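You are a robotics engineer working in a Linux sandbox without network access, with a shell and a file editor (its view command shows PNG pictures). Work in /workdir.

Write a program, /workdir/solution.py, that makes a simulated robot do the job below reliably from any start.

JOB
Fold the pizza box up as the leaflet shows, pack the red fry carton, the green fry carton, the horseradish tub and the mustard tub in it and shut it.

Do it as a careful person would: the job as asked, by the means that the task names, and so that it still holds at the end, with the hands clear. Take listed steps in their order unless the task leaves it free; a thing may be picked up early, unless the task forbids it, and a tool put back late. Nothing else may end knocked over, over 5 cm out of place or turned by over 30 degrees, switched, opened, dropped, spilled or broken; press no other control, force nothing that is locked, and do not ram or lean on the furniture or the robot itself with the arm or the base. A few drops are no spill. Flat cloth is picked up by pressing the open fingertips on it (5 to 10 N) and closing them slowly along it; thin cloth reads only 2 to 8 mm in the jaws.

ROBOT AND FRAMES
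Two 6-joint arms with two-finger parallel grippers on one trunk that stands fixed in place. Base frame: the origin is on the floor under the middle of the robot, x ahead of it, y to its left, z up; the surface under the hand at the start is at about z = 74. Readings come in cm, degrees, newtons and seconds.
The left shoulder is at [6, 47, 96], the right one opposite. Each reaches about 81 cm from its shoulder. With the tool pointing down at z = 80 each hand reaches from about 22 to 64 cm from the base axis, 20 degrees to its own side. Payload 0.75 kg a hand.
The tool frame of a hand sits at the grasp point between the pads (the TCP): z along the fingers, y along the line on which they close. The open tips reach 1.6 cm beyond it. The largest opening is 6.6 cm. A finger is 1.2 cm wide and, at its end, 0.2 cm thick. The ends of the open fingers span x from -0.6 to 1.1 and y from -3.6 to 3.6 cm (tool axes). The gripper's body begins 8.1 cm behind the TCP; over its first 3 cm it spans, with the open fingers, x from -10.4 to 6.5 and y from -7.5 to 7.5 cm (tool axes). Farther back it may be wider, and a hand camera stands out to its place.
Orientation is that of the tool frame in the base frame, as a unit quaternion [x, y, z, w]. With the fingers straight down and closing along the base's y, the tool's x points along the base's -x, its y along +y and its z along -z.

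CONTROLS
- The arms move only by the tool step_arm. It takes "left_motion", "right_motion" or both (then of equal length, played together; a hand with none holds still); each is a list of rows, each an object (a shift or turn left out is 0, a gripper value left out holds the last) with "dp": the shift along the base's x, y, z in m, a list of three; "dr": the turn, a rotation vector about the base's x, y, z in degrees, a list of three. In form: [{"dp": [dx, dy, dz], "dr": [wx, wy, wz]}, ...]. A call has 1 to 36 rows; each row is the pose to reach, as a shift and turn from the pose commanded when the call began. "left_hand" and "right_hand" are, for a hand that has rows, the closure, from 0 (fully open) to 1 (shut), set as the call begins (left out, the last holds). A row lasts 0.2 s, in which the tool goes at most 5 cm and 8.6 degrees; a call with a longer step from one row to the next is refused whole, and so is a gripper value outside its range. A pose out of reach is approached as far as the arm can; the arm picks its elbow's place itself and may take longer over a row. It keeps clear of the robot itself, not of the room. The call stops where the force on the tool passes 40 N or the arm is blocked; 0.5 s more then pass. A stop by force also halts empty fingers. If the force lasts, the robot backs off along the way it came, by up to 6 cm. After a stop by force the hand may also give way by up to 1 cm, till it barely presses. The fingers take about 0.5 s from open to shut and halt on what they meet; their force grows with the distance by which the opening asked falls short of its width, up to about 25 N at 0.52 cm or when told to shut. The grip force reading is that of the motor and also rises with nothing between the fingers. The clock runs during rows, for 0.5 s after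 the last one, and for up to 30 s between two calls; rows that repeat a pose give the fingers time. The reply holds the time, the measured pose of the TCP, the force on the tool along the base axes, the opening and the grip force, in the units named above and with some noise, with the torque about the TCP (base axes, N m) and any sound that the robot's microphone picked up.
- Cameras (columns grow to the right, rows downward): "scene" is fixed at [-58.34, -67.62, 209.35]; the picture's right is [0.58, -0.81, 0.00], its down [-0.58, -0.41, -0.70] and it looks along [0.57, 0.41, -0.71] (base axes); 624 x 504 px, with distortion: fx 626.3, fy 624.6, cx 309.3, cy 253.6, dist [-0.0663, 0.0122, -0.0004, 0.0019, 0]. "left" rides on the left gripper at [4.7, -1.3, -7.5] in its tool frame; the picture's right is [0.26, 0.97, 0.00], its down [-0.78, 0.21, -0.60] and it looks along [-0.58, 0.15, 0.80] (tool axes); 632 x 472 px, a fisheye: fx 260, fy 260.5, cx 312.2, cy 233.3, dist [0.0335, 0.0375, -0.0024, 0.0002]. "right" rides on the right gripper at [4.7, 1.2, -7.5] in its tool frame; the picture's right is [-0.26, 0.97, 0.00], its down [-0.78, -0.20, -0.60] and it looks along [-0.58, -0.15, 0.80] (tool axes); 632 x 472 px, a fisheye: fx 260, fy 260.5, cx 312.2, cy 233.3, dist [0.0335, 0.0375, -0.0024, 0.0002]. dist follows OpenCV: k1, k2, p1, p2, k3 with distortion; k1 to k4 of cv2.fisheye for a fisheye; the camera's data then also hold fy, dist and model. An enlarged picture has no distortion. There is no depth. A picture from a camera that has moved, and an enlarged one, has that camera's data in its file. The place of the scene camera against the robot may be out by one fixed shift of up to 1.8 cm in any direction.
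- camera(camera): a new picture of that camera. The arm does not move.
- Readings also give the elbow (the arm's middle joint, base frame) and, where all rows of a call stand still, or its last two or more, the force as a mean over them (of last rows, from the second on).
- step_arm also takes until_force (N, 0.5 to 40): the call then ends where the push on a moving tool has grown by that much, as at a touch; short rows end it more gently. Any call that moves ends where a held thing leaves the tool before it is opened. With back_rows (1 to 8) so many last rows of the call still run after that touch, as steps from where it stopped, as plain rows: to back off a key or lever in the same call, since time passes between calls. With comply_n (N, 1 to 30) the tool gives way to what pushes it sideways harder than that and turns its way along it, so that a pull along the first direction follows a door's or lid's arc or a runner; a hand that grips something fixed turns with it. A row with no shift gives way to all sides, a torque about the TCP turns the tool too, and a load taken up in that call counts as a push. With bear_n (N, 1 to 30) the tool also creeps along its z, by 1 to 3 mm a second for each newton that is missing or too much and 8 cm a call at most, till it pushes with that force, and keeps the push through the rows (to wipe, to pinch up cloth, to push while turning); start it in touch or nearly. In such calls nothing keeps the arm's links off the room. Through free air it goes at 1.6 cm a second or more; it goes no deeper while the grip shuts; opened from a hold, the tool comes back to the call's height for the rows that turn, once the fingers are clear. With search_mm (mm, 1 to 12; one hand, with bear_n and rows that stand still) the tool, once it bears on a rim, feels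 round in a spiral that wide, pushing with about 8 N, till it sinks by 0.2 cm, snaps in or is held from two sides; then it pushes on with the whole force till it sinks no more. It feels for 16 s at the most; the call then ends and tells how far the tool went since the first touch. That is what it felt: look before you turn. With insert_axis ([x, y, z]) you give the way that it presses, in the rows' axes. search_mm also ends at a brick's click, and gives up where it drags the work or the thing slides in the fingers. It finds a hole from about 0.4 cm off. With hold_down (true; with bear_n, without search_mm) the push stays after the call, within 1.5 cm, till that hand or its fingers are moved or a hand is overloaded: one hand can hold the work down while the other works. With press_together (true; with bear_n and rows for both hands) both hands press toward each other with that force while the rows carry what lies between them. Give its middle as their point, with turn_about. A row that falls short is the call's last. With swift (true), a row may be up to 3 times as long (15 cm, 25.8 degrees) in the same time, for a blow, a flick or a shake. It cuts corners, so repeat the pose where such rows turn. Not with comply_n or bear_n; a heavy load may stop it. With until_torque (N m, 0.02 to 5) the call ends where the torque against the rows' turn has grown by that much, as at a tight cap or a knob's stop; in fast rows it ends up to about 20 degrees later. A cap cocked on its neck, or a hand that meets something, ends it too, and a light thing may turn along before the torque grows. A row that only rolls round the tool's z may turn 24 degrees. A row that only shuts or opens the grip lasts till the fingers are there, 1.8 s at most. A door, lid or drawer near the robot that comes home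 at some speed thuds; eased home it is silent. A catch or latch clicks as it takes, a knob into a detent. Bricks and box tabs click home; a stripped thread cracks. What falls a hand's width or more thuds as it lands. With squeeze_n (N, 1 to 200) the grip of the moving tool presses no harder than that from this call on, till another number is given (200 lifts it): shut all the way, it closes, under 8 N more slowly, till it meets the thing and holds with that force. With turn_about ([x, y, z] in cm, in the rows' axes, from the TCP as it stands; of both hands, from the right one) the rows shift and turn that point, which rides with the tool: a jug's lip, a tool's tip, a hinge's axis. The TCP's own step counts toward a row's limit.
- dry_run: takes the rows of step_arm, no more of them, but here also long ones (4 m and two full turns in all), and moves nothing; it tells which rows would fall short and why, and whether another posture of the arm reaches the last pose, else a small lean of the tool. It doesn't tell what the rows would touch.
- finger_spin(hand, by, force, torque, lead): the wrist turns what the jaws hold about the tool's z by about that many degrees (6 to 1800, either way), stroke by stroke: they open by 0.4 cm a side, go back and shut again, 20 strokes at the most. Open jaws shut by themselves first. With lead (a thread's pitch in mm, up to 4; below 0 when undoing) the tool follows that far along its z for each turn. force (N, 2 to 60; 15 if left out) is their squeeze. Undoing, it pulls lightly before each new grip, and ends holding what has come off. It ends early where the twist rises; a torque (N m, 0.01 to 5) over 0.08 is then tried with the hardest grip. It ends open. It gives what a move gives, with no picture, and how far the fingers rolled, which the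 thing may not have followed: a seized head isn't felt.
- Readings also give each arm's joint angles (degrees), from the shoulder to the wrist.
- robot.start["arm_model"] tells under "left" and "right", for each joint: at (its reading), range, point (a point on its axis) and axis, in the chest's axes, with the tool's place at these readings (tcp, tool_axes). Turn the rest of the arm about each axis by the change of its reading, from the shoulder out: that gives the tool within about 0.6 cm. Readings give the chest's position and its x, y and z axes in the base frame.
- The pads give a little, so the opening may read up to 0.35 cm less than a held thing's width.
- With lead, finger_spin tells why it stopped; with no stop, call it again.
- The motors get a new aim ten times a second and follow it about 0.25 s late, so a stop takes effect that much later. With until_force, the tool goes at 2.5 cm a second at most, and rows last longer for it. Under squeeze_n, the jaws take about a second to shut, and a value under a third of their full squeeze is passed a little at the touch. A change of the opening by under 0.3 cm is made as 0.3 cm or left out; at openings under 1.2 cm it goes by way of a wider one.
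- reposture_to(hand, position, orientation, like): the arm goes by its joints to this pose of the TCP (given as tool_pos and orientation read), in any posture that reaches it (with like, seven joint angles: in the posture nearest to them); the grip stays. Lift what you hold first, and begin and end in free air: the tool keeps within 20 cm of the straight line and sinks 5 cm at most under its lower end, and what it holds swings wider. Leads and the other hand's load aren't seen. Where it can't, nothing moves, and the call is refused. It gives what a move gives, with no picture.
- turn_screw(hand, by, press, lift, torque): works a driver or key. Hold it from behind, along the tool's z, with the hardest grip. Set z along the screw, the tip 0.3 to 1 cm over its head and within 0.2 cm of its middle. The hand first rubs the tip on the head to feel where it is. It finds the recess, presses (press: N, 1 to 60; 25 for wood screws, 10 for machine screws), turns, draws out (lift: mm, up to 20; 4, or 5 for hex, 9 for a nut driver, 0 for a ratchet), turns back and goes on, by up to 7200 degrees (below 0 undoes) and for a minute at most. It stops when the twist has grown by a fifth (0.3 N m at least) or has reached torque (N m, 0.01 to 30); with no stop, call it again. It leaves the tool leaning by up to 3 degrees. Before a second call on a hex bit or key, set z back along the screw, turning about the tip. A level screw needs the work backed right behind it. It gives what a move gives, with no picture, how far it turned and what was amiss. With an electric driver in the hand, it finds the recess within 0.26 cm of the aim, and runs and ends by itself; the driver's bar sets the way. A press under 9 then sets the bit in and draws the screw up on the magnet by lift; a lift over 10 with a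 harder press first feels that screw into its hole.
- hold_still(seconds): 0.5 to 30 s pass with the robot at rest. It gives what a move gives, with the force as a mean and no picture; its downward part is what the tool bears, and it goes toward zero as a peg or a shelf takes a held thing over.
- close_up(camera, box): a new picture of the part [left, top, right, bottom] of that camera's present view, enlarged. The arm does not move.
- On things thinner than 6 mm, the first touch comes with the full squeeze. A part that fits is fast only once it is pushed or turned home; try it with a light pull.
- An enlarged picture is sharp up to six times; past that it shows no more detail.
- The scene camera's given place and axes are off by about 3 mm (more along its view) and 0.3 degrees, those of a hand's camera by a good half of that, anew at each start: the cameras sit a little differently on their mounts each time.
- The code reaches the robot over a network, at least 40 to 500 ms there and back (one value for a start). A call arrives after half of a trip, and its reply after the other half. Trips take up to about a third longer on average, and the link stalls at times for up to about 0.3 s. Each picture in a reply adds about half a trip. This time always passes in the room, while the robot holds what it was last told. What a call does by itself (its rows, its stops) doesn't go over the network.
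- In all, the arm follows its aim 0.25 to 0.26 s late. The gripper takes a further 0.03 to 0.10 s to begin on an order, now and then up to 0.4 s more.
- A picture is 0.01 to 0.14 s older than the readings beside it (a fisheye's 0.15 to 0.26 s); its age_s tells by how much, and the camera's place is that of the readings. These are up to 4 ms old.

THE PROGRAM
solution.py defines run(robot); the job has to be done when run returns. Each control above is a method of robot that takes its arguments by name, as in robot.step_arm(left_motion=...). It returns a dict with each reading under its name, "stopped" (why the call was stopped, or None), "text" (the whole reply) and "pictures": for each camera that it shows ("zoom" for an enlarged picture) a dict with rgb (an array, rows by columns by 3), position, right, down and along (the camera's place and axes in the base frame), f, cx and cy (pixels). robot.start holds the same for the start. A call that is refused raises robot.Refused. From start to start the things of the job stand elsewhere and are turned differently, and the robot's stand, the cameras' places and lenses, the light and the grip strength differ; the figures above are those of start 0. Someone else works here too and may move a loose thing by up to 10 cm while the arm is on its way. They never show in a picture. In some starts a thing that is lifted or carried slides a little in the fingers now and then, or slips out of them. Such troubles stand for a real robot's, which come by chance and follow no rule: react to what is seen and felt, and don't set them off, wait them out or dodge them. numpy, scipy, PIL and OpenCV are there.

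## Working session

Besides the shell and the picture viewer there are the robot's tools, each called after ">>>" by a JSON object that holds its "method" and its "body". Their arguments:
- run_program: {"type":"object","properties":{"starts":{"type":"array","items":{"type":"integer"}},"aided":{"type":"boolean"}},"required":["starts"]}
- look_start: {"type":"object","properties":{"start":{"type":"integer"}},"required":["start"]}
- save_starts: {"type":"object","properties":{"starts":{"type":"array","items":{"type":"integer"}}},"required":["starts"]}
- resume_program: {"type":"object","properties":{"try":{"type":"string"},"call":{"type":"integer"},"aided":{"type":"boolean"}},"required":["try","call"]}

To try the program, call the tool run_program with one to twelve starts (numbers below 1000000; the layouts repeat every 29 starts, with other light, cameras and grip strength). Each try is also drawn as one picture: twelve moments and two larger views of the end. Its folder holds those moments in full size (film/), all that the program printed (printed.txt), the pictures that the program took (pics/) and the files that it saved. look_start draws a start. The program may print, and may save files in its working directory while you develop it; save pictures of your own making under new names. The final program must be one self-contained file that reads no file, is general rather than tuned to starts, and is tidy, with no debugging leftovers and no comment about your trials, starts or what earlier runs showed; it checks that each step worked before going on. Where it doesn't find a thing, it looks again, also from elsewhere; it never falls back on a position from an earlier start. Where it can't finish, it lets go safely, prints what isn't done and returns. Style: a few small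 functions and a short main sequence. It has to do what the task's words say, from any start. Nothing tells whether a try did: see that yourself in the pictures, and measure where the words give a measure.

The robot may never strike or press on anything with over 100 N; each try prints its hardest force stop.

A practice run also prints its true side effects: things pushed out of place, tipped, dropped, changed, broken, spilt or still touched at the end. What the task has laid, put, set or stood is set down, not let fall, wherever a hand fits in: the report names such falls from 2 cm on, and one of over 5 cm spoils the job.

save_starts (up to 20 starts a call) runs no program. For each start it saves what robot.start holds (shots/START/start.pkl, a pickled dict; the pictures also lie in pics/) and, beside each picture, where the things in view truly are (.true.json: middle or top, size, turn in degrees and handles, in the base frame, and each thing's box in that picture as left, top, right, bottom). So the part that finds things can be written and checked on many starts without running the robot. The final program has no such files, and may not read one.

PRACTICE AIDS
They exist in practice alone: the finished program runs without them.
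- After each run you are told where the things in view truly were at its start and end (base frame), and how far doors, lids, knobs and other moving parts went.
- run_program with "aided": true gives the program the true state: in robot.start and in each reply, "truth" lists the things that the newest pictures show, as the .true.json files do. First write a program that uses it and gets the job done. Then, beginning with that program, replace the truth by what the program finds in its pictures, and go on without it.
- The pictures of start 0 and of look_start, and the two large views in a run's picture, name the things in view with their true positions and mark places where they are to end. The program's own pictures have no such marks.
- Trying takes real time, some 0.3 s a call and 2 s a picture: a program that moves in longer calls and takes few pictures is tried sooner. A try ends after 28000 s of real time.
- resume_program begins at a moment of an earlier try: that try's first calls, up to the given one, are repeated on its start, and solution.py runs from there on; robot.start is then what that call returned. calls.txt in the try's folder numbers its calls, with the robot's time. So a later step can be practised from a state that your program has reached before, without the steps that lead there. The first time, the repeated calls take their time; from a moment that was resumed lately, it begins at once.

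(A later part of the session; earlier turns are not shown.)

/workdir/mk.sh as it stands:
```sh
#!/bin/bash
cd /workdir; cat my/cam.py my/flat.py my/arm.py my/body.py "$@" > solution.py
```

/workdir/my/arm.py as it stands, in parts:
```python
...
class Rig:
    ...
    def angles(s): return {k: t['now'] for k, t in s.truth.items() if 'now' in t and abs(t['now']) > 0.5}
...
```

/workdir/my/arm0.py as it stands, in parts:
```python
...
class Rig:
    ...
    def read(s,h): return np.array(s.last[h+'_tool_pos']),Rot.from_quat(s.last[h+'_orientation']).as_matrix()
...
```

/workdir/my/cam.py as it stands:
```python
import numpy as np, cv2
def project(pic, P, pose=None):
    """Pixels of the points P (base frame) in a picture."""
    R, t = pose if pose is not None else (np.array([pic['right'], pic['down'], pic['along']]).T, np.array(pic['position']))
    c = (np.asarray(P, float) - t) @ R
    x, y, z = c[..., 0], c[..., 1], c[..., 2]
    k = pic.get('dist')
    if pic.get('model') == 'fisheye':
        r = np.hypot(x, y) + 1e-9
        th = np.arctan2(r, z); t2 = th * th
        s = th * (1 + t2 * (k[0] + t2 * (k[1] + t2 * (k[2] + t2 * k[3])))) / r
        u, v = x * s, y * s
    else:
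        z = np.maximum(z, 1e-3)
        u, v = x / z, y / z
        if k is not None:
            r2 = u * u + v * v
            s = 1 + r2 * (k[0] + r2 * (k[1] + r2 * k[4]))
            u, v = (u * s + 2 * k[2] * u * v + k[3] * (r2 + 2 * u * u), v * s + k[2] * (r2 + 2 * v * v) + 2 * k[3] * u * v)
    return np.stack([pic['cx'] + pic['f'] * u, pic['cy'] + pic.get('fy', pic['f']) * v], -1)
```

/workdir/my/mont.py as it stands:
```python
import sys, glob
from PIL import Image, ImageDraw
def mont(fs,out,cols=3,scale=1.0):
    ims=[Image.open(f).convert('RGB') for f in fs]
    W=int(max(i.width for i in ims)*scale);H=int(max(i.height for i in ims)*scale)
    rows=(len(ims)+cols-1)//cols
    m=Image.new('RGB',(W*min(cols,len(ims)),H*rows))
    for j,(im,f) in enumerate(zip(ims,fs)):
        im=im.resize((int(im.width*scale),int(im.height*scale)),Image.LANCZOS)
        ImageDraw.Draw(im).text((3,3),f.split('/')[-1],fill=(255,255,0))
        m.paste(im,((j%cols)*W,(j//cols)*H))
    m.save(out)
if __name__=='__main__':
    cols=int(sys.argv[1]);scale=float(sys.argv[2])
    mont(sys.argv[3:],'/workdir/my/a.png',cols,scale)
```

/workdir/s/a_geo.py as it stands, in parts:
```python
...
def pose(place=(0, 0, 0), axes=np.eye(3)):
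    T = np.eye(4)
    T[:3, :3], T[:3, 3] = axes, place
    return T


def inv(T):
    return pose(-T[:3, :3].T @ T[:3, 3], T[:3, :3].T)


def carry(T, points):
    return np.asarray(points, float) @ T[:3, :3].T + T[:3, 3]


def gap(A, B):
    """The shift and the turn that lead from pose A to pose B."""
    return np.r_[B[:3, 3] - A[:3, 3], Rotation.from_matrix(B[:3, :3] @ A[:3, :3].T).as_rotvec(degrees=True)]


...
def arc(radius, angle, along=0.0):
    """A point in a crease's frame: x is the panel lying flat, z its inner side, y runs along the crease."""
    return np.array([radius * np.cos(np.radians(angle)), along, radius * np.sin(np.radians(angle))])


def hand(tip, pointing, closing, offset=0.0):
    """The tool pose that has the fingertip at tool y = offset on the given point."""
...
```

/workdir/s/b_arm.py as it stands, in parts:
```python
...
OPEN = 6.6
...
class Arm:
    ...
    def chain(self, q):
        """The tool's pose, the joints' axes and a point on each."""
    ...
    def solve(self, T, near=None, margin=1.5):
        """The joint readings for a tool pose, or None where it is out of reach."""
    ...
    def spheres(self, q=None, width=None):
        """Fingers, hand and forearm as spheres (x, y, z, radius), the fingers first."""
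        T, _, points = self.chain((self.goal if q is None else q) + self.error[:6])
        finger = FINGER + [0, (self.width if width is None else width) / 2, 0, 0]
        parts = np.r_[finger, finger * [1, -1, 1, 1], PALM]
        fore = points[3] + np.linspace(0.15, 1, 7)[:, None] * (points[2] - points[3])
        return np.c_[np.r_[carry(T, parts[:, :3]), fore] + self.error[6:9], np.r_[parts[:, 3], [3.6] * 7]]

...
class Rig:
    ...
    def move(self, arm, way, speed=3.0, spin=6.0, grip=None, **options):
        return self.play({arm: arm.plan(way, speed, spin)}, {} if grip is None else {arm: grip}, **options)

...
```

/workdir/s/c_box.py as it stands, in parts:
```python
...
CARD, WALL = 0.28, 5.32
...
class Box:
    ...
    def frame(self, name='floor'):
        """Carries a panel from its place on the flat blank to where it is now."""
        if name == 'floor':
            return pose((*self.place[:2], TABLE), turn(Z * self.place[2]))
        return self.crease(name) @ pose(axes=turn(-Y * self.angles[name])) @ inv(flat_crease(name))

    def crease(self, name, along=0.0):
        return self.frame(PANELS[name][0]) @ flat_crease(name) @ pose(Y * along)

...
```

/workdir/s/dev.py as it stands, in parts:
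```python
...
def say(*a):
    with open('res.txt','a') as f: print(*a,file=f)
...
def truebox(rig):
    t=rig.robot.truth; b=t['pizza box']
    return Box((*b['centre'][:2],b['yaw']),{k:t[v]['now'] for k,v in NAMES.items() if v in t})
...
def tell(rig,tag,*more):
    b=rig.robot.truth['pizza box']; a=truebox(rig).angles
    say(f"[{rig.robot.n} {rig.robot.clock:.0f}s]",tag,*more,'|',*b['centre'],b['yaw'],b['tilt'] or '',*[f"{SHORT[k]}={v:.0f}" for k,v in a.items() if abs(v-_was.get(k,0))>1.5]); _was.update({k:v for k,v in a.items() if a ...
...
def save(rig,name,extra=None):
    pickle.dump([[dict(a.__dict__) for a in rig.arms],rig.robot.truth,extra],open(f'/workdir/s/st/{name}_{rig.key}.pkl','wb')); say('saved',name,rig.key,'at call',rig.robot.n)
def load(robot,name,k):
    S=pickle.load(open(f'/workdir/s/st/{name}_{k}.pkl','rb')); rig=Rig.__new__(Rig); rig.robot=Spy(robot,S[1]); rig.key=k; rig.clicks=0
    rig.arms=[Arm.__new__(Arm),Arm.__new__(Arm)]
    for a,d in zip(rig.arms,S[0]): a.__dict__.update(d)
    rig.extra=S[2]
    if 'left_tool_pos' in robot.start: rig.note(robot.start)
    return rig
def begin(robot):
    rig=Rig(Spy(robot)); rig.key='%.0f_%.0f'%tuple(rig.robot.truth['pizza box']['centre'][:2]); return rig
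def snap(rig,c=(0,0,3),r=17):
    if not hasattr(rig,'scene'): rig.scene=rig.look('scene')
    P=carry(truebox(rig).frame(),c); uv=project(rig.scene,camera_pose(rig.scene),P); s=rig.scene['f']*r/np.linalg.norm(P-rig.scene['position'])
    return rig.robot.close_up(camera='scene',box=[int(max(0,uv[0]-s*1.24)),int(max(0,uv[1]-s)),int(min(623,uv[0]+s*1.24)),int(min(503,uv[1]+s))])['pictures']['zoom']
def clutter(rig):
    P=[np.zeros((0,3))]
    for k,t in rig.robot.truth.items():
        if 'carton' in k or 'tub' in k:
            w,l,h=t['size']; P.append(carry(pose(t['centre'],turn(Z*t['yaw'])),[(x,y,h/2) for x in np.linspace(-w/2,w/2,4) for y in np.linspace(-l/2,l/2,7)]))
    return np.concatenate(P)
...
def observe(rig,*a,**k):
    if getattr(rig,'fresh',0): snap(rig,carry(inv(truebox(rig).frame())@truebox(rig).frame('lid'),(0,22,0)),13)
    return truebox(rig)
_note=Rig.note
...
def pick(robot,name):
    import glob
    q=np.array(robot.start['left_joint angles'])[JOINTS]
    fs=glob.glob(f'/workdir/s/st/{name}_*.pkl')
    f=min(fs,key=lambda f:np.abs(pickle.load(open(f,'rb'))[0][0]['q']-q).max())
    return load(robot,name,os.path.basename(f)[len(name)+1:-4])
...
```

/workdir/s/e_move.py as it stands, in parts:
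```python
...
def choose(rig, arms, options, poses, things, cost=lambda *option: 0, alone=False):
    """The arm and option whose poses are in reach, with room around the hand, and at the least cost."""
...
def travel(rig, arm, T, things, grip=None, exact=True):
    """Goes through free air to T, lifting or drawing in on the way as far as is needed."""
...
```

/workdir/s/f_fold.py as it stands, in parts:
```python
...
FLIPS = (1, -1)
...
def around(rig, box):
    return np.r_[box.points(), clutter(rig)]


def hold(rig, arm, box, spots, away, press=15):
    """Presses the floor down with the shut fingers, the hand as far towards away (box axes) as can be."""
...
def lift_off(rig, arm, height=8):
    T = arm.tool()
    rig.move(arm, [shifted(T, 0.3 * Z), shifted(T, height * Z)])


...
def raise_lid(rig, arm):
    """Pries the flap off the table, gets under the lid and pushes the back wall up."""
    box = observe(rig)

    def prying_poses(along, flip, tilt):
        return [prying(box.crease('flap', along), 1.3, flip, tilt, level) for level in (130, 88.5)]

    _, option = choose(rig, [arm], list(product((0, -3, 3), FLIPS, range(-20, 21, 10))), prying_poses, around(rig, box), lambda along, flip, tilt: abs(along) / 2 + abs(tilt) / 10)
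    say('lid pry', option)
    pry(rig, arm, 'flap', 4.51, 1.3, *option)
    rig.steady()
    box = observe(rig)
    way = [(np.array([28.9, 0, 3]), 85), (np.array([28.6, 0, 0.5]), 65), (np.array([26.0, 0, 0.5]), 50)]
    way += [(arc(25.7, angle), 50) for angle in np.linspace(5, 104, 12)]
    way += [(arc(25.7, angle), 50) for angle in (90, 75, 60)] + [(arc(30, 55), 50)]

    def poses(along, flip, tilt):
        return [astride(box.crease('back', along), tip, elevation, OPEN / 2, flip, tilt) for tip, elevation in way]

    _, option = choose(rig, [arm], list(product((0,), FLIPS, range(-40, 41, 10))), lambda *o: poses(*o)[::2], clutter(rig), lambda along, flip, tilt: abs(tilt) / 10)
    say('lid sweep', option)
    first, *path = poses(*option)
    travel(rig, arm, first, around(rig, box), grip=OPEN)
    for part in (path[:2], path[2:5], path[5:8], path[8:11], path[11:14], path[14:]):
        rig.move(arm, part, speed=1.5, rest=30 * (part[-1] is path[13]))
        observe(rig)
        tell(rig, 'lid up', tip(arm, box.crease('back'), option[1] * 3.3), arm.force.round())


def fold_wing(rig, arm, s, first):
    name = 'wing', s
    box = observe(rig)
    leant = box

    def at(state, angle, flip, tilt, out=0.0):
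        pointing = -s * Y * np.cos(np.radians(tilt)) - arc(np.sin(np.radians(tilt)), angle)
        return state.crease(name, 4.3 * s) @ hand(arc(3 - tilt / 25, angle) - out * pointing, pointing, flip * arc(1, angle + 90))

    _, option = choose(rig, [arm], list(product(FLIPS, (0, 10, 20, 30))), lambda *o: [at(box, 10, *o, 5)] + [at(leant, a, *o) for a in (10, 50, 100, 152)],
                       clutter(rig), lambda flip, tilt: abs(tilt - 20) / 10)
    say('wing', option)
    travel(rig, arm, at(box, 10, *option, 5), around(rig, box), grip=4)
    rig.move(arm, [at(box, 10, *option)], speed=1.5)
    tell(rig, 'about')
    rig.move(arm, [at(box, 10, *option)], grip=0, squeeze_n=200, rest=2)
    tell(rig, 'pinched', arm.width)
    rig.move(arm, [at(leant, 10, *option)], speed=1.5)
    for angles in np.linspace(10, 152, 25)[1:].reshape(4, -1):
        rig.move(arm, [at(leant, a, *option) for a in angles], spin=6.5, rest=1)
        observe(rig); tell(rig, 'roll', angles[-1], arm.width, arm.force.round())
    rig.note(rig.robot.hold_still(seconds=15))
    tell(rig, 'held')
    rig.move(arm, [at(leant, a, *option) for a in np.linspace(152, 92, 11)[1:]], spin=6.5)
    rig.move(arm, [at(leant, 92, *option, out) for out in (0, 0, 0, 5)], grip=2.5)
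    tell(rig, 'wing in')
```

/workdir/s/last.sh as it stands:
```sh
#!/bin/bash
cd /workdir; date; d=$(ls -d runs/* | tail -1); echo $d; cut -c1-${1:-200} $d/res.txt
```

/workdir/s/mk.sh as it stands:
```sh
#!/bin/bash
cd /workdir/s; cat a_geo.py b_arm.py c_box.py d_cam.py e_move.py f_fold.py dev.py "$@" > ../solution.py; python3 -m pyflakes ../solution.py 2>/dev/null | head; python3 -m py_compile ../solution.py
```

```bash
cd /workdir/s; python3 - <<'E'
s=open('f_fold.py').read()
a=s.index("def fold_wing")
s=s[:a]+'''def slanting(H, tip, angle, tilt, end, flip, offset=0.0, out=0.0):
    """A hand with its pads at an angle about the crease H. It points along the crease from the given end,
    or by tilt towards it; offset > 0 means the tip of the finger that is ahead in the sense of folding."""
    pointing = -end * Y * np.cos(np.radians(tilt)) - arc(np.sin(np.radians(tilt)), angle)
    return H @ hand(tip - out * pointing, pointing, flip * arc(1, angle + 90), flip * offset)


def bend(rig, arm, name, along, end, tilts, top):
    """Takes a panel that stands free by its faces and rolls it round its crease."""
    box = observe(rig)
    H, start = box.crease(name, along), box.angles[name]

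    def at(flip, tilt, angle, out=0.0):
        return slanting(H, arc(3 - tilt / 150, angle), angle, tilt, end, flip, 0, out)

    _, option = choose(rig, [arm], list(product(FLIPS, tilts)), lambda *o: [at(*o, start, 4)] + [at(*o, a) for a in np.linspace(start, top, 4)],
                       clutter(rig), lambda flip, tilt: abs(tilt - tilts[0]) / 10)
    say('bend', name, option)
    travel(rig, arm, at(*option, start, 4), around(rig, box), grip=OPEN, exact=True)
    rig.move(arm, [at(*option, start)], speed=1.5)
    rig.move(arm, [at(*option, start)], grip=0, squeeze_n=200, rest=2)
    tell(rig, 'pinched', arm.width)
    rig.move(arm, [at(*option, a) for a in np.linspace(start, top, 20)[1:]], spin=7, rest=15)
    observe(rig); tell(rig, 'rolled', arm.width, arm.force.round())
    rig.move(arm, [at(*option, a) for a in np.linspace(top, 75, 8)[1:]], spin=7)
    rig.move(arm, [at(*option, 75, out) for out in (0, 0, 0, 4.5)], grip=2.5)
    observe(rig); tell(rig, 'bent')


def crimp(rig, arm, name, along, end, tilts, inset=2.4, lead=1.2):
    """Bites a bent panel flat against the lid, so that it stays square when it is let go."""
    box = observe(rig)
    H, start = box.crease(name, along), box.angles[name]
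    anvil = np.array([-inset, 0, -CARD / 2])

    def span(angle):
        line = anvil - arc(4.5, angle)
        reach = np.linalg.norm(line)
        return np.degrees(np.arctan2(line[2], line[0]) - np.arccos(lead / reach)) % 360, np.sqrt(reach ** 2 - lead ** 2)

    def at(flip, tilt, angle, width, clear=0.0, out=0.0):
        return slanting(H, anvil + arc(clear, angle + 90), angle, -tilt, end, flip, width / 2, out)

    first, width = span(start)
    clear = (OPEN - width) / 2
    _, option = choose(rig, [arm], list(product(FLIPS, tilts)), lambda *o: [at(*o, first, OPEN, clear, 6), at(*o, first, OPEN, clear), at(*o, 185, 1)],
                       clutter(rig), lambda flip, tilt: abs(tilt - tilts[0]) / 10)
    say('crimp', name, option, first, width)
    travel(rig, arm, at(*option, first, OPEN, clear, 6), around(rig, box), grip=OPEN)
    rig.move(arm, [at(*option, first, OPEN, clear)], speed=1.5)
    observe(rig); tell(rig, 'about')
    for angle in np.linspace(start, 130, 5):
        slant, width = span(angle)
        rig.move(arm, [at(*option, min(slant, 185), width)], grip=width - 0.25, rest=1)
        observe(rig); tell(rig, 'bite', round(angle), width.round(1), arm.width, arm.force.round())
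    rig.move(arm, [at(*option, 178, 1)], grip=0, speed=0.5, rest=15)
    observe(rig); tell(rig, 'shut', arm.width, arm.force.round())
    rig.move(arm, [at(*option, 170, OPEN, 0.7, out) for out in (0, 0, 6)], grip=OPEN, speed=1.5)
    observe(rig); tell(rig, 'crimped')
'''
s=s.replace("way += [(arc(25.7, angle), 50) for angle in (90, 75, 60)] + [(arc(30, 55), 50)]","way += [(arc(25.7, angle), 50) for angle in (90, 75, 60)] + [(arc(30, 52), 50)]")
s=s.replace("rest=30 * (part[-1] is path[13])","rest=90 * (part[-1] is path[13])")
open('f_fold.py','w').write(s)
s=open('dev.py').read()
s=s.replace('''    if getattr(rig,'fresh',0): snap(rig,carry(inv(truebox(rig).frame())@truebox(rig).frame('lid'),(0,22,0)),13)''','''    if getattr(rig,'fresh',0):
        for c,r in (((0,26,0),11),((0,13,0),5)): snap(rig,carry(inv(truebox(rig).frame())@truebox(rig).frame('lid'),c),r)''')
open('dev.py','w').write(s)
E
cat > x2.py <<'E'
def main(robot):
    rig=pick(robot,'b'); L,R=rig.arms
    def held(x=None):
        if x is not None or L.adrift or not L.push.any():
            if x is None: lift_off(rig,L,2)
            hold(rig,L,observe(rig),[(0,-2),(0,-3)],-Y); tell(rig,'held')
    rig.steady=held; rig.fresh=1
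    raise_lid(rig,R); save(rig,'l')
    for s in (1,-1):
        held(); bend(rig,R,('wing',s),4.6*s,s,(20,10,30,0),128); save(rig,'w%d'%s)
        held(); crimp(rig,R,('wing',s),4.4*s,s,(35,25,15,5,0))
    save(rig,'w')
    held(); bend(rig,R,'flap',0,-1,(90,80,70,100,110),120); save(rig,'fb')
    held(); crimp(rig,R,'flap',0,-1,(90,80,70,100,110))
    observe(rig); tell(rig,'end'); save(rig,'p')
E
./mk.sh x2.py
```

```text
(no output)
```

>>> {"method": "resume_program", "body": {"try": "054_start10", "call": 161, "aided": true}}

```text
start 10: the program ran to its end; ended at 546 s after 148 calls; force stops 0; side effects: fry box is still touched; fry box inner is still touched; picture: runs/061_start10/film.png
truly, at the start (base frame, cm): pizza box middle [39.8, 7.1, 74.1], turned 174.0 degrees; red fry carton middle [46.9, -33.6, 75.2], turned -67.0 degrees; pizza box inside top [39.8, 7.0, 74.3], turned 174.0 degrees; green fry carton middle [64.3, -25.5, 75.2], turned -145.0 degrees; horseradish tub middle [37.9, 39.4, 75.3], turned 161.0 degrees; mustard tub middle [61.9, 28.0, 75.3], turned 138.0 degrees; pizza box lid middle [37.2, -16.9, 74.1], turned to 0.0 degrees (shut 90.0, open 0.0); pizza box right lid wing middle [26.4, -16.0, 74.1], turned to 0.0 degrees (shut 90.0, open 0.0); pizza box back wall middle [38.4, -5.1, 74.1], turned to -0.0 degrees (shut 90.0, open 0.0); pizza box right back ear middle [26.7, -3.8, 74.1], turned to 0.0 degrees (shut 90.0, open 0.0); pizza box right front ear middle [29.4, 20.6, 74.1], turned to -0.0 degrees (shut 90.0, open 0.0); pizza box lid flap middle [35.9, -28.1, 74.1], turned to 0.0 degrees (shut 90.0, open 0.0); pizza box right side middle [28.0, 8.4, 74.1], turned to -0.0 degrees (shut 90.0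, open 0.0); pizza box left lid wing middle [47.8, -18.4, 74.1], turned to 0.0 degrees (shut 90.0, open 0.0); pizza box front wall middle [41.1, 19.4, 74.1], turned to -0.0 degrees (shut 90.0, open 0.0); pizza box wall top middle [41.5, 22.3, 74.1], turned to -0.0 degrees (shut 90.0, open 0.0)
truly, at the end (base frame, cm): pizza box middle [36.9, 6.6, 74.1], turned -180.0 degrees; red fry carton middle [46.9, -33.6, 75.2], turned -67.0 degrees; pizza box inside top [36.9, 6.4, 74.3], turned -180.0 degrees; green fry carton middle [64.3, -25.5, 75.2], turned -145.0 degrees; horseradish tub middle [37.9, 39.4, 75.3], turned 161.0 degrees; mustard tub middle [61.9, 28.0, 75.3], turned 138.0 degrees; pizza box inner wall middle [36.9, 15.5, 76.9], turned to 97.8 degrees (shut 90.0, open 0.0); pizza box front wall middle [36.9, 16.2, 76.8], turned to 89.6 degrees (shut 90.0, open 0.0); pizza box wall top middle [36.9, 15.9, 79.5], turned to 81.3 degrees (shut 90.0, open 0.0); pizza box left side middle [46.1, 6.6, 76.8], turned to 88.8 degrees (shut 90.0, open 0.0); pizza box right side middle [27.8, 6.5, 76.8], turned to 90.6 degrees (shut 90.0, open 0.0); pizza box right back ear middle [30.7, -2.3, 76.8], turned to 100.1 degrees (shut 90.0, open 0.0); pizza box left back ear middle [43.2, -2.7, 76.9], turned to 90.5 degrees (shut 90.0, open 0.0); pizza box back wall middle [36.9, -5.3, 75.7], turned to 34.5 degrees (shut 90.0, open 0.0); pizza box lid middle [36.9, -15.1, 82.2], turned to -1.3 degrees (shut 90.0, open 0.0); pizza box left lid wing middle [47.7, -15.4, 82.4], turned to 0.1 degrees (shut 90.0, open 0.0)
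truly, parts that move: pizza box lid turns from 90 (shut) to 0 (open) degrees: 0 at the start, -1.3 to 14.3 on the way, -1.3 at the end; pizza box right lid wing turns from 90 (shut) to 0 (open) degrees: 0 at the start, 0 to 0.1 on the way, 0.1 at the end; pizza box back wall turns from 90 (shut) to 0 (open) degrees: -0 at the start, -0 to 90.5 on the way, 34.5 at the end; pizza box right back ear turns from 90 (shut) to 0 (open) degrees: 0 at the start, 0 to 100.2 on the way, 100.1 at the end; pizza box right front ear turns from 90 (shut) to 0 (open) degrees: -0 at the start, -0 to -0 on the way, -0 at the end; pizza box lid flap turns from 90 (shut) to 0 (open) degrees: 0 at the start, 0 to 54.3 on the way, 24.7 at the end; pizza box right side turns from 90 (shut) to 0 (open) degrees: -0 at the start, -0 to 90.7 on the way, 90.6 at the end; pizza box left lid wing turns from 90 (shut) to 0 (open) degrees: 0 at the start, 0 to 0.1 on the way, 0.1 at the end
```

```bash
/workdir/s/last.sh
```

```text
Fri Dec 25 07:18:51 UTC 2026
runs/061_start10
lid pry (0, -1, 0)
[10 397s] taken 5.94 | 36.8 6.5 74.1 -180.0  front=90 top=81 inner=98 S+=91 FE+=90 BE+=100 S-=89 FE-=90 BE-=91
[11 400s] rocked 5.77 [ -6. -15.  27.] | 36.8 6.5 74.1 -180.0  flap=27
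[12 402s] rocked 5.32 [ -6. -13.  24.] | 36.9 6.5 74.1 -180.0  flap=54
[14 406s] let go | 36.9 6.6 74.1 -180.0  flap=24
lid sweep (0, -1, 0)
[24 413s] lid up [26.06 -0.05  0.61] [-0.  1.  3.] | 36.9 6.6 74.1 -180.0  flap=27
[27 415s] lid up [23.67 -0.33 10.  ] [ 0. -1. -7.] | 36.9 6.6 74.1 -180.0  lid=11
[30 418s] lid up [16.83 -0.36 19.33] [ 0. -1. -5.] | 36.9 6.6 74.1 -180.0  lid=14
[33 421s] lid up [ 6.26 -0.15 24.85] [-5. -7. -1.] | 36.9 6.6 74.1 -180.0  back=63
[38 443s] lid up [-5.99 -0.05 24.71] [-3. -4.  0.] | 36.9 6.6 74.1 -180.0  back=90
[41 448s] lid up [18.76 -0.28 23.51] [7. 5. 0.] | 36.9 6.6 74.1 -180.0  back=35 flap=25
saved l 40_7 at call 41
bend ('wing', 1) (1, 0)
[48 456s] pinched 0.0 | 36.9 6.6 74.1 -180.0  lid=-1
[51 463s] rolled 0.0 [-4. -2.  1.] | 36.9 6.6 74.1 -180.0 
[55 469s] bent | 36.9 6.6 74.1 -180.0 
saved w1 40_7 at call 55
crimp ('wing', 1) (1, 15) 101.24065173315319 6.796452472802855
TEXT right hand out of reach, approached as far as the arm can: row 10 (row 10: the arm would meet the robot's body; short by 0.7 cm and 4.0 degrees)
TEXT right hand out of reach, approached as far as the arm can: row 1 (row 1: the arm would meet the robot's body; short by 1.1 cm and 1.0 degrees)
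TEXT right hand out of reach, approached as far as the arm can: row 1 (row 1: the arm would meet the robot's body; short by 4.9 cm and 2.0 degrees)
TEXT right hand out of reach, approached as far as the arm can: row 1 (row 1: the arm would meet the robot's body; short by 3.6 cm and 1.0 degrees)
[63 475s] about | 36.9 6.6 74.1 -180.0 
[66 476s] bite 0 6.8 6.61 [ 2.  2. -5.] | 36.9 6.6 74.1 -180.0 
TEXT right hand out of reach, approached as far as the arm can: row 2 (row 2: the arm would meet the robot's body; short by 0.4 cm and 7.0 degrees)
[69 478s] bite 33 6.6 6.61 [ 1.  2. -5.] | 36.9 6.6 74.1 -180.0 
TEXT right hand out of reach, approached as far as the arm can: row 1 (row 1: the arm would meet the robot's body; short by 0.3 cm and 6.0 degrees)
[72 479s] bite 65 5.9 5.6 [ 2.  1. -4.] | 36.9 6.6 74.1 -180.0 
TEXT right hand out of reach, approached as far as the arm can: row 1 (row 1: the arm would meet the robot's body; short by 0.3 cm and 5.0 degrees)
[75 481s] bite 98 4.8 4.51 [-1.  4.  1.] | 36.9 6.6 74.1 -180.0 
TEXT right hand out of reach, approached as far as the arm can: row 1 (row 1: the arm would meet the robot's body; short by 0.3 cm and 4.0 degrees)
[78 482s] bite 130 3.4 3.19 [-1.  1. -4.] | 36.9 6.6 74.1 -180.0 
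TEXT right hand out of reach, approached as far as the arm can: row 1 (row 1: the arm would meet the robot's body; short by 1.6 cm and 2.0 degrees)
[81 484s] shut 0.0 [-2.  3. -0.] | 36.9 6.6 74.1 -180.0 
[84 486s] crimped | 36.9 6.6 74.1 -180.0 
bend ('wing', -1) (1, 20)
TEXT right hand out of reach, approached as far as the arm can: row 1 (row 1: the arm would meet the robot's body; short by 1.3 cm and 0.0 degrees)
TEXT right hand out of reach, approached as far as the arm can: row 1 (row 1: joint 5 at its end (1 is at the shoulder); short by 0.6 cm and 1.0 degrees)
TEXT right hand out of reach, approached as far as the arm can: row 3 (row 3: joint 5 at its end (1 is at the shoulder); short by 1.5 cm and 3.0 degrees)
TEXT right hand out of reach, approached as far as the arm can: row 1 (row 1: joint 5 at its end (1 is at the shoulder); short by 2.3 cm and 5.0 degrees)
TEXT right hand out of reach, approached as far as the arm can: row 2 (row 2: the arm would meet the robot's body; short by 0.7 cm and 2.0 degrees)
[94 497s] pinched 0.0 | 36.9 6.6 74.1 -180.0 
TEXT right hand out of reach, approached as far as the arm can: row 13 (row 13: joint 5 at its end (1 is at the shoulder); short by 0.4 cm and 3.0 degrees)
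[97 501s] rolled 0.0 [-1. -0. -3.] | 36.9 6.6 74.1 -180.0 
TEXT right hand out of reach, approached as far as the arm can: row 5 (row 5: joint 5 at its end (1 is at the shoulder); short by 1.2 cm and 0.0 degrees)
[101 506s] bent | 36.9 6.6 74.1 -180.0 
saved w-1 40_7 at call 101
crimp ('wing', -1) (-1, 5) 101.17569157084188 6.796293107275466
TEXT right hand out of reach, approached as far as the arm can: row 5 (row 5: joint 5 at its end (1 is at the shoulder); short by 0.5 cm and 7.0 degrees)
TEXT right hand out of reach, approached as far as the arm can: row 1 (row 1: joint 5 at its end (1 is at the shoulder); short by 4.3 cm and 1.0 degrees)
TEXT right hand out of reach, approached as far as the arm can: row 1 (row 1: joint 5 at its end (1 is at the shoulder); short by 4.2 cm and 1.0 degrees)
TEXT right hand out of reach, approached as far as the arm can: row 1 (row 1: joint 5 at its end (1 is at the shoulder); short by 4.4 cm and 1.0 degrees)
[110 512s] about | 36.9 6.6 74.1 -180.0 
[113 513s] bite 0 6.8 6.61 [-2. -3.  3.] | 36.9 6.6 74.1 -180.0 
[116 515s] bite 32 6.6 6.61 [-2.  1. -3.] | 36.9 6.6 74.1 -180.0 
[119 517s] bite 65 5.9 5.71 [-1. -0. -4.] | 36.9 6.6 74.1 -180.0 
[122 519s] bite 98 4.8 4.51 [-0. -1. -3.] | 36.9 6.6 74.1 -180.0 
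[125 521s] bite 130 3.4 3.19 [-2. -0. -3.] | 36.9 6.6 74.1 -180.0 
[128 526s] shut 0.0 [0. 1. 2.] | 36.9 6.6 74.1 -180.0 
TEXT right hand out of reach, approached as far as the arm can: row 4 (row 4: joint 5 at its end (1 is at the shoulder); short by 1.5 cm and 1.0 degrees)
[131 527s] crimped | 36.9 6.6 74.1 -180.0 
saved w 40_7 at call 131
bend flap (1, 90)
TEXT right hand out of reach, approached as far as the arm can: row 2 (row 2: joint 5 at its end (1 is at the shoulder); short by 2.2 cm and 6.0 degrees)
TEXT right hand out of reach, approached as far as the arm can: row 1 (row 1: joint 5 at its end (1 is at the shoulder); short by 4.1 cm and 4.0 degrees)
TEXT right hand out of reach, approached as far as the arm can: row 1 (row 1: joint 5 at its end (1 is at the shoulder); short by 4.1 cm and 4.0 degrees)
TEXT right hand out of reach, approached as far as the arm can: row 1 (row 1: joint 5 at its end (1 is at the shoulder); short by 4.2 cm and 4.0 degrees)
[139 534s] pinched 0.0 | 36.9 6.6 74.1 -180.0 
[142 542s] rolled 0.0 [ 1. -4. -2.] | 36.9 6.6 74.1 -180.0 
[146 546s] bent | 36.9 6.6 74.1 -180.0 
saved fb 40_7 at call 146
ERROR Failed('no posture reaches the work') [('main', 876), ('crimp', 755), ('choose', 377)]
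```

```bash
cd /workdir; awk '$1>=38 && $1<=56' runs/061_start10/log.txt | sed 's/l \[.*| r/r/' | cut -c1-200; ls runs/061_start10/pics | grep png | sed -n 18,32p; python3 my/mont.py 3 0.8 $(ls runs/061_start10/film/* | tail -9)
```

```text
39 447.8 r [ 36.88 -20.28 100.98] e[-0.3 -0.3 -0.1 -0.5  0.2  0.6] F[7. 5. 0.] w6.58 | 
44 450.9 r [ 25.26 -19.96  91.88] e[-0.2  0.   0.2 -0.  -0.4  0.9] F[1. 1. 4.] w6.58 | 
45 451.9 r [ 25.43 -20.06  91.47] e[-0.  -0.1 -0.3 -0.2  0.4 -0.2] F[-2. -1.  2.] w6.58 | 
46 452.9 r [ 25.51 -20.08  91.86] e[ 0.  -0.1  0.1 -0.1 -0.4  0.1] F[ 0.  0. -6.] w6.58 | 
47 454.1 r [ 25.63 -17.31  88.65] e[ 0.2  0.1 -0.   0.1 -0.3 -0.3] F[-3. -5.  3.] w6.58 | 
48 455.7 r [ 25.67 -17.26  88.6 ] e[ 0.2  0.1 -0.1  0.2 -0.1 -0.4] F[-2. -4.  0.] w0.0 | 
49 463.2 r [ 29.9  -15.68  90.05] e[ 0.   0.1 -0.1 -0.1  0.1 -0.1] F[-4. -2.  1.] w0.0 | 
52 466.9 r [ 27.62 -15.39  90.31] e[ 0.1 -0.  -0.1  0.   0.2 -0.5] F[ 5.  4. -2.] w0.0 | 
53 468.8 r [ 27.54 -18.4   93.75] e[ 0.1 -0.1 -0.1  0.1  0.2 -0.2] F[ 5.  5. -2.] w2.49 | 
238_zoom.png
239_zoom.png
241_zoom.png
242_zoom.png
243_zoom.png
244_zoom.png
252_zoom.png
253_zoom.png
256_zoom.png
257_zoom.png
258_zoom.png
259_zoom.png
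264_zoom.png
265_zoom.png
268_zoom.png
```

View /workdir/my/a.png

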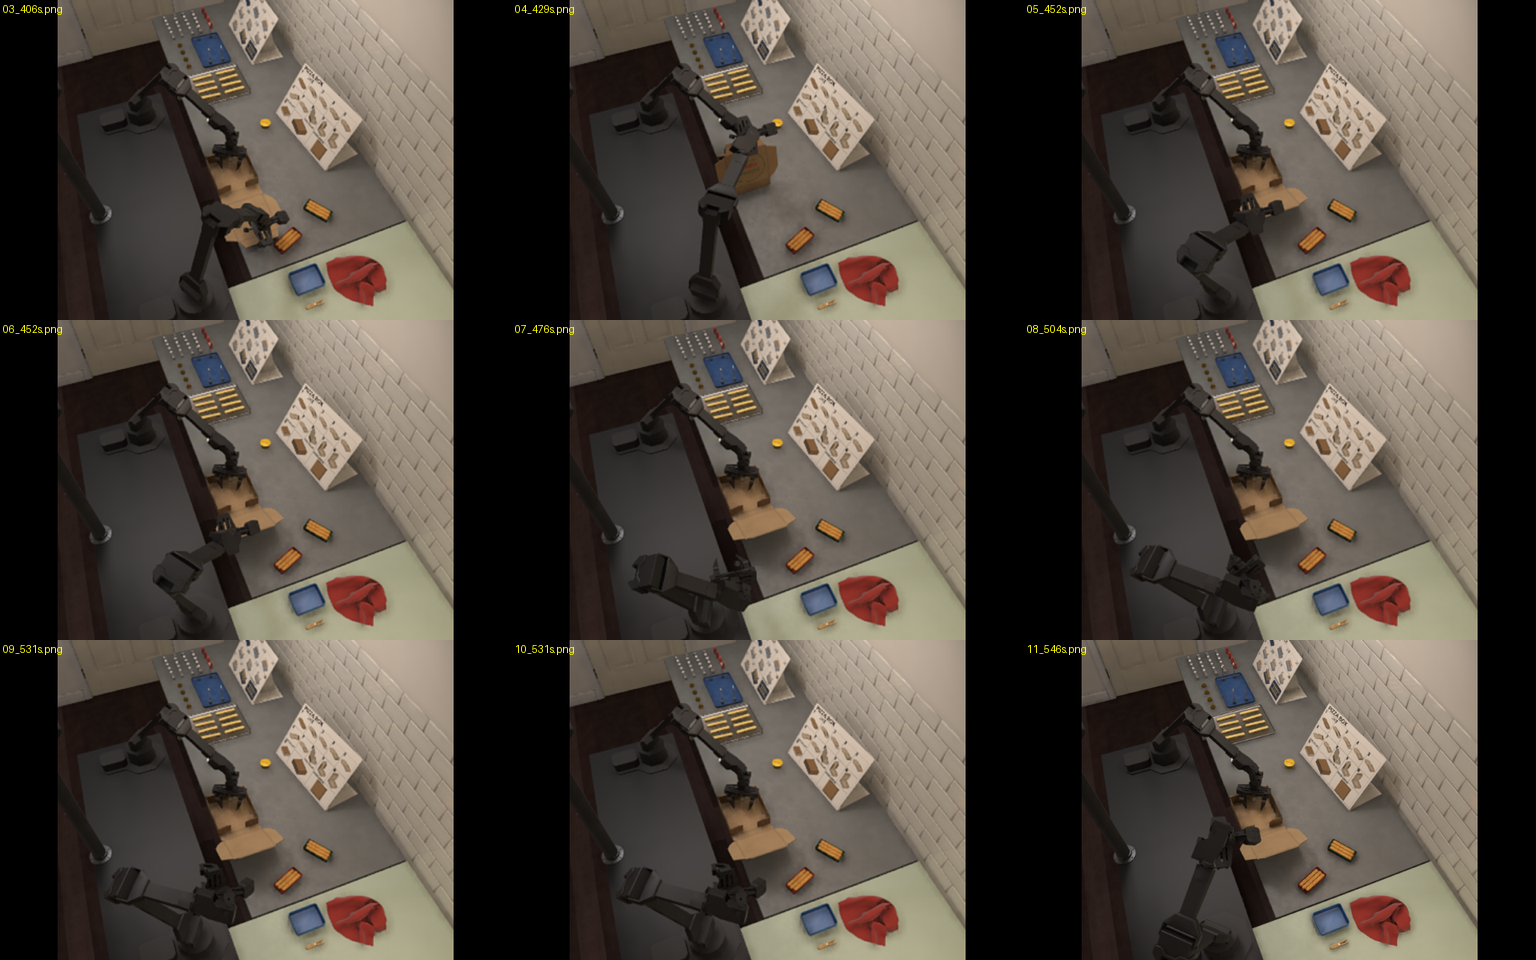

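```bash
cd /workdir; awk '$1>=56 && $1<=84' runs/061_start10/log.txt | sed 's/l \[.*| r/r/' | cut -c1-200; grep -h "would meet" runs/0[45]*/res.txt | wc -l; cat s/fake.py | head -50; ls runs/061_start10/pics/*.json | head -2; python3 -c "
import json;d=json.load(open('/workdir/runs/061_start10/pics/268_zoom.json'));print(d)"
```

```text
58 472.7 r [ 19.83 -32.35  95.71] e[-7.  -6.8  8.4 -3.8 -0.6  2.2] F[1. 2. 4.] w6.61 | 
59 473.5 r [ 18.35 -33.61  97.25] e[-8.5 -8.1 10.  -3.9 -0.6  2.6] F[ 0.  2. -5.] w6.61 | 
60 474.3 r [ 18.3  -33.61  97.26] e[-8.5 -8.  10.  -4.  -0.7  2.7] F[ 1.  3. -5.] w6.61 | 
61 475.1 r [ 18.32 -33.62  97.31] e[ -8.8 -13.7  12.   -3.9  -0.7   2.8] F[ 2.  3. -5.] w6.61 | 
64 476.4 r [ 18.34 -33.64  97.32] e[ -8.8 -13.7  12.   -4.   -0.8   2.7] F[ 2.  2. -5.] w6.61 | 
67 477.7 r [ 18.19 -33.7   97.71] e[ -9.3 -14.5  11.4  -3.8 -14.4  12.8] F[ 1.  2. -5.] w6.61 | 
70 479.3 r [ 18.22 -33.71  97.78] e[-10.2 -15.   10.7  -3.5 -33.2  26.2] F[ 2.  1. -4.] w5.6 | 
73 480.9 r [ 18.22 -33.73  97.81] e[-11.4 -15.1  10.6  -2.6 -54.8  41.5] F[-1.  4.  1.] w4.51 | 
76 482.1 r [ 18.18 -33.75  97.77] e[-11.9 -14.8  11.   -2.2 -64.7  48.9] F[-1.  1. -4.] w3.19 | 
79 483.7 r [ 18.15 -33.75  97.8 ] e[-11.8 -14.1  12.1  -2.2 -59.   44.8] F[-2.  3. -0.] w0.0 | 
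82 486.1 r [ 16.64 -37.42 102.92] e[-11.3 -13.9  12.6  -3.1 -60.9  44.3] F[-2.  5. -1.] w6.58 | 
0
"""Offline stand-in: perfect arm, box that does what is expected."""
import pickle,json,glob,sys
exec(open('/workdir/solution.py').read())
class Fake:
    class Refused(Exception): pass
    def __init__(s,n):
        s.start=pickle.load(open(f'/workdir/shots/{n}/start.pkl','rb')); T={}
        for f in glob.glob(f'/workdir/shots/{n}/pics/*.true.json'):
            for t in json.load(open(f))['things']: T[t['name']]=t
        s.start['truth']=list(T.values()); s.clock=0; s.rig=None
    def reply(s):
        r={'stopped':None,'text':'click','clock':s.clock}
        for a in s.rig.arms:
            q=np.zeros(7); q[JOINTS]=a.goal; r[a.name+'_joint angles']=q; r[a.name+'_wrist_force']=[0,0,0]; r[a.name+'_finger_gap']=a.width
        return r
    def step_arm(s,**k):
        for a in s.rig.arms:
            if a.name+'_hand' in k: a.width=5.9 if k.get('squeeze_n')==11 else OPEN*(1-k[a.name+'_hand'])
            rows=k.get(a.name+'_motion'); P,R=np.zeros(3),np.eye(3)
            for r in rows or []:
                d=np.linalg.norm(np.array(r['dp'])-P)*100; w=np.degrees(np.linalg.norm(Rotation.from_matrix(turn(r['dr'])@R.T).as_rotvec()))
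                if d>5 or w>8.6: print('ROW TOO LONG',d,w)
                P,R=np.array(r['dp']),turn(r['dr'])
            if rows: n=len(rows)
        s.clock+=0.2*n+0.8; return s.reply()
    def hold_still(s,seconds): s.clock+=seconds; return s.reply()
_drag=drag
def drag(rig,arms,goal):
    _drag(rig,arms,goal); b=rig.robot.truth['pizza box']; b['centre']=[*goal[:2],74.1]; b['yaw']=goal[2]
def pry(*a): pass
_begin=begin
def begin(robot):
    rig=_begin(robot); robot.rig=rig; return rig
def dev_calib(rig): pass
def snap(*a,**k): pass
def save(*a,**k): pass
def tell(*a): pass
def check(ok): pass
say=lambda *a: a[0]!='TEXT' and print(*a)
Rig.note=_note
for n in sys.argv[1:]:
    t=time.time(); f=Fake(n)
    try: main(f); print(n,'ok',round(f.clock),'cpu',round(time.time()-t,1))
    except Failed as e:
        import traceback; print(n,'FAILED',e,[(x.name,x.lineno) for x in traceback.extract_tb(e.__traceback__)][2:],[a.goal.round() for a in f.rig.arms])
runs/061_start10/pics/200_scene.json
runs/061_start10/pics/201_zoom.json
{'position': [10.66, -93.76, 221.55], 'right': [0.9342, -0.3569, 0.0], 'down': [-0.2871, -0.7515, -0.594], 'along': [0.212, 0.5549, -0.8045], 'f': 3637.5, 'cx': 383.9, 'cy': -130.7, 'age_s': 0.071}
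```

```bash
cd /workdir/s; cat > x3.py <<'E'
def main(robot):
    rig=begin(robot); L,R=rig.arms; rng=np.random.default_rng(int(abs(R.q[0]*100))); out=[]
    T0=pose(robot.start['right_tool_pos'],Rotation.from_quat(robot.start['right_orientation']).as_matrix())
    while len(out)<700:
        z=rng.normal(size=3); z[2]=-abs(z[2])*1.3
        T=hand(rng.uniform((17,-45,74),(42,12,102)),z,rng.normal(size=3)); q=R.solve(T,margin=4)
        if q is None: continue
        S=R.spheres(q)
        if (S[:,2]-S[:,3]).min()<73: continue
        path=[R.chain(R.q+(q-R.q)*k)[0] for k in np.linspace(0,1,9)[1:]]
        rows=[{'dp':(d[:3]/100).tolist(),'dr':d[3:].tolist()} for d in (gap(R.chain(R.q)[0],A) for A in path)]
        try: t=robot.dry_run(right_motion=rows)['text']
        except robot.Refused as e: t='REFUSED '+str(e)
        out.append((q,t))
    pickle.dump((R.q,out),open('probe.pkl','wb'))
E
./mk.sh x3.py
```

```text
(no output)
```

>>> {"method": "run_program", "body": {"starts": [10], "aided": true}}

```text
start 10: the program ran to its end; ended at 73 s after 700 calls; force stops 0; side effects: none; picture: runs/062_start10/film.png
truly, at the start (base frame, cm): pizza box middle [39.8, 7.1, 74.1], turned 174.0 degrees; red fry carton middle [46.9, -33.6, 75.2], turned -67.0 degrees; pizza box inside top [39.8, 7.0, 74.3], turned 174.0 degrees; green fry carton middle [64.3, -25.5, 75.2], turned -145.0 degrees; horseradish tub middle [37.9, 39.4, 75.3], turned 161.0 degrees; mustard tub middle [61.9, 28.0, 75.3], turned 138.0 degrees; pizza box lid middle [37.2, -16.9, 74.1], turned to 0.0 degrees (shut 90.0, open 0.0); pizza box right lid wing middle [26.4, -16.0, 74.1], turned to 0.0 degrees (shut 90.0, open 0.0); pizza box back wall middle [38.4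, -5.1, 74.1], turned to -0.0 degrees (shut 90.0, open 0.0); pizza box right back ear middle [26.7, -3.8, 74.1], turned to 0.0 degrees (shut 90.0, open 0.0); pizza box right front ear middle [29.4, 20.6, 74.1], turned to -0.0 degrees (shut 90.0, open 0.0); pizza box lid flap middle [35.9, -28.1, 74.1], turned to 0.0 degrees (shut 90.0, open 0.0); pizza box right side middle [28.0, 8.4, 74.1], turned to -0.0 degrees (shut 90.0, open 0.0); pizza box left lid wing middle [47.8, -18.4, 74.1], turned to 0.0 degrees (shut 90.0, open 0.0); pizza box front wall middle [41.1, 19.4, 74.1], turned to -0.0 degrees (shut 90.0, open 0.0); pizza box wall top middle [41.5, 22.3, 74.1], turned to -0.0 degrees (shut 90.0, open 0.0)
truly, at the end (base frame, cm): pizza box middle [39.8, 7.1, 74.1], turned 174.0 degrees; red fry carton middle [46.9, -33.6, 75.2], turned -67.0 degrees; pizza box inside top [39.8, 7.0, 74.3], turned 174.0 degrees; green fry carton middle [64.3, -25.5, 75.2], turned -145.0 degrees; horseradish tub middle [37.9, 39.4, 75.3], turned 161.0 degrees; mustard tub middle [61.9, 28.0, 75.3], turned 138.0 degrees; pizza box lid middle [37.2, -16.9, 74.1], turned to 0.0 degrees (shut 90.0, open 0.0); pizza box right lid wing middle [26.4, -16.0, 74.1], turned to 0.0 degrees (shut 90.0, open 0.0); pizza box back wall middle [38.4, -5.1, 74.1], turned to -0.0 degrees (shut 90.0, open 0.0); pizza box right back ear middle [26.7, -3.8, 74.1], turned to 0.0 degrees (shut 90.0, open 0.0); pizza box right front ear middle [29.4, 20.6, 74.1], turned to -0.0 degrees (shut 90.0, open 0.0); pizza box lid flap middle [35.9, -28.1, 74.1], turned to 0.0 degrees (shut 90.0, open 0.0); pizza box right side middle [28.0, 8.4, 74.1], turned to -0.0 degrees (shut 90.0, open 0.0); pizza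 box left lid wing middle [47.8, -18.4, 74.1], turned to 0.0 degrees (shut 90.0, open 0.0); pizza box front wall middle [41.1, 19.4, 74.1], turned to -0.0 degrees (shut 90.0, open 0.0); pizza box wall top middle [41.5, 22.3, 74.1], turned to -0.0 degrees (shut 90.0, open 0.0)
truly, parts that move: pizza box lid turns from 90 (shut) to 0 (open) degrees: 0 at the start, 0 to 0 on the way, 0 at the end; pizza box right lid wing turns from 90 (shut) to 0 (open) degrees: 0 at the start, 0 to 0 on the way, 0 at the end; pizza box back wall turns from 90 (shut) to 0 (open) degrees: -0 at the start, -0 to -0 on the way, -0 at the end; pizza box right back ear turns from 90 (shut) to 0 (open) degrees: 0 at the start, 0 to 0 on the way, 0 at the end; pizza box right front ear turns from 90 (shut) to 0 (open) degrees: -0 at the start, -0 to -0 on the way, -0 at the end; pizza box lid flap turns from 90 (shut) to 0 (open) degrees: 0 at the start, 0 to 0 on the way, 0 at the end; pizza box right side turns from 90 (shut) to 0 (open) degrees: -0 at the start, -0 to -0 on the way, -0 at the end; pizza box left lid wing turns from 90 (shut) to 0 (open) degrees: 0 at the start, 0 to 0 on the way, 0 at the end
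```

```bash
/workdir/s/last.sh; cd /workdir; python3 -c "
import pickle,glob,collections,re
q0,o=pickle.load(open(sorted(glob.glob('runs/*/probe.pkl'))[-1],'rb'))
c=collections.Counter(re.sub(r'[-\d.]+','#',t)[:330] for q,t in o)
for k,v in c.most_common(12): print(v,k)
"
```

```text
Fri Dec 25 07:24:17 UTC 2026
runs/062_start10
537 every row is in reach
36 right hand would fall short: row # (row #: joint # at its end (# is at the shoulder); short by # cm and # degrees; another posture of the arm reaches the last pose)
22 right hand would fall short: row # (row #: the arm would meet the robot's body; short by # cm and # degrees; no clear posture reaches the last pose from here; it does with the tool turned by [#, #, #] degrees about the base axes)
20 right hand would fall short: row #, # (row #: joint # at its end (# is at the shoulder); short by # cm and # degrees; another posture of the arm reaches the last pose)
15 right hand would fall short: row #, # (row #: the arm would meet the robot's body; short by # cm and # degrees; no clear posture reaches the last pose from here)
11 right hand would fall short: row # (row #: the arm would meet the robot's body; short by # cm and # degrees; no clear posture reaches the last pose from here)
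7 right hand would fall short: row #, #, # (row #: joint # at its end (# is at the shoulder); short by # cm and # degrees; another posture of the arm reaches the last pose)
6 right hand would fall short: row #, #, # (row #: the arm would meet the robot's body; short by # cm and # degrees; no clear posture reaches the last pose from here)
5 right hand would fall short: row #, # (row #: the arm would meet the robot's body; short by # cm and # degrees; no clear posture reaches the last pose from here; it does with the tool turned by [#, #, #] degrees about the base axes)
5 right hand would fall short: row # (row #: the arm would meet the other arm; short by # cm and # degrees; another posture of the arm reaches the last pose)
4 right hand would fall short: row #, # (row #: joint # at its end (# is at the shoulder); short by # cm and # degrees; no clear posture reaches the last pose from here; it does with the tool turned by [#, #, #] degrees about the base axes)
4 right hand would fall short: row #, #, #, # (row #: joint # at its end (# is at the shoulder); short by # cm and # degrees; another posture of the arm reaches the last pose)cut: runs/062_start10/res.txt: No such file or directory
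```

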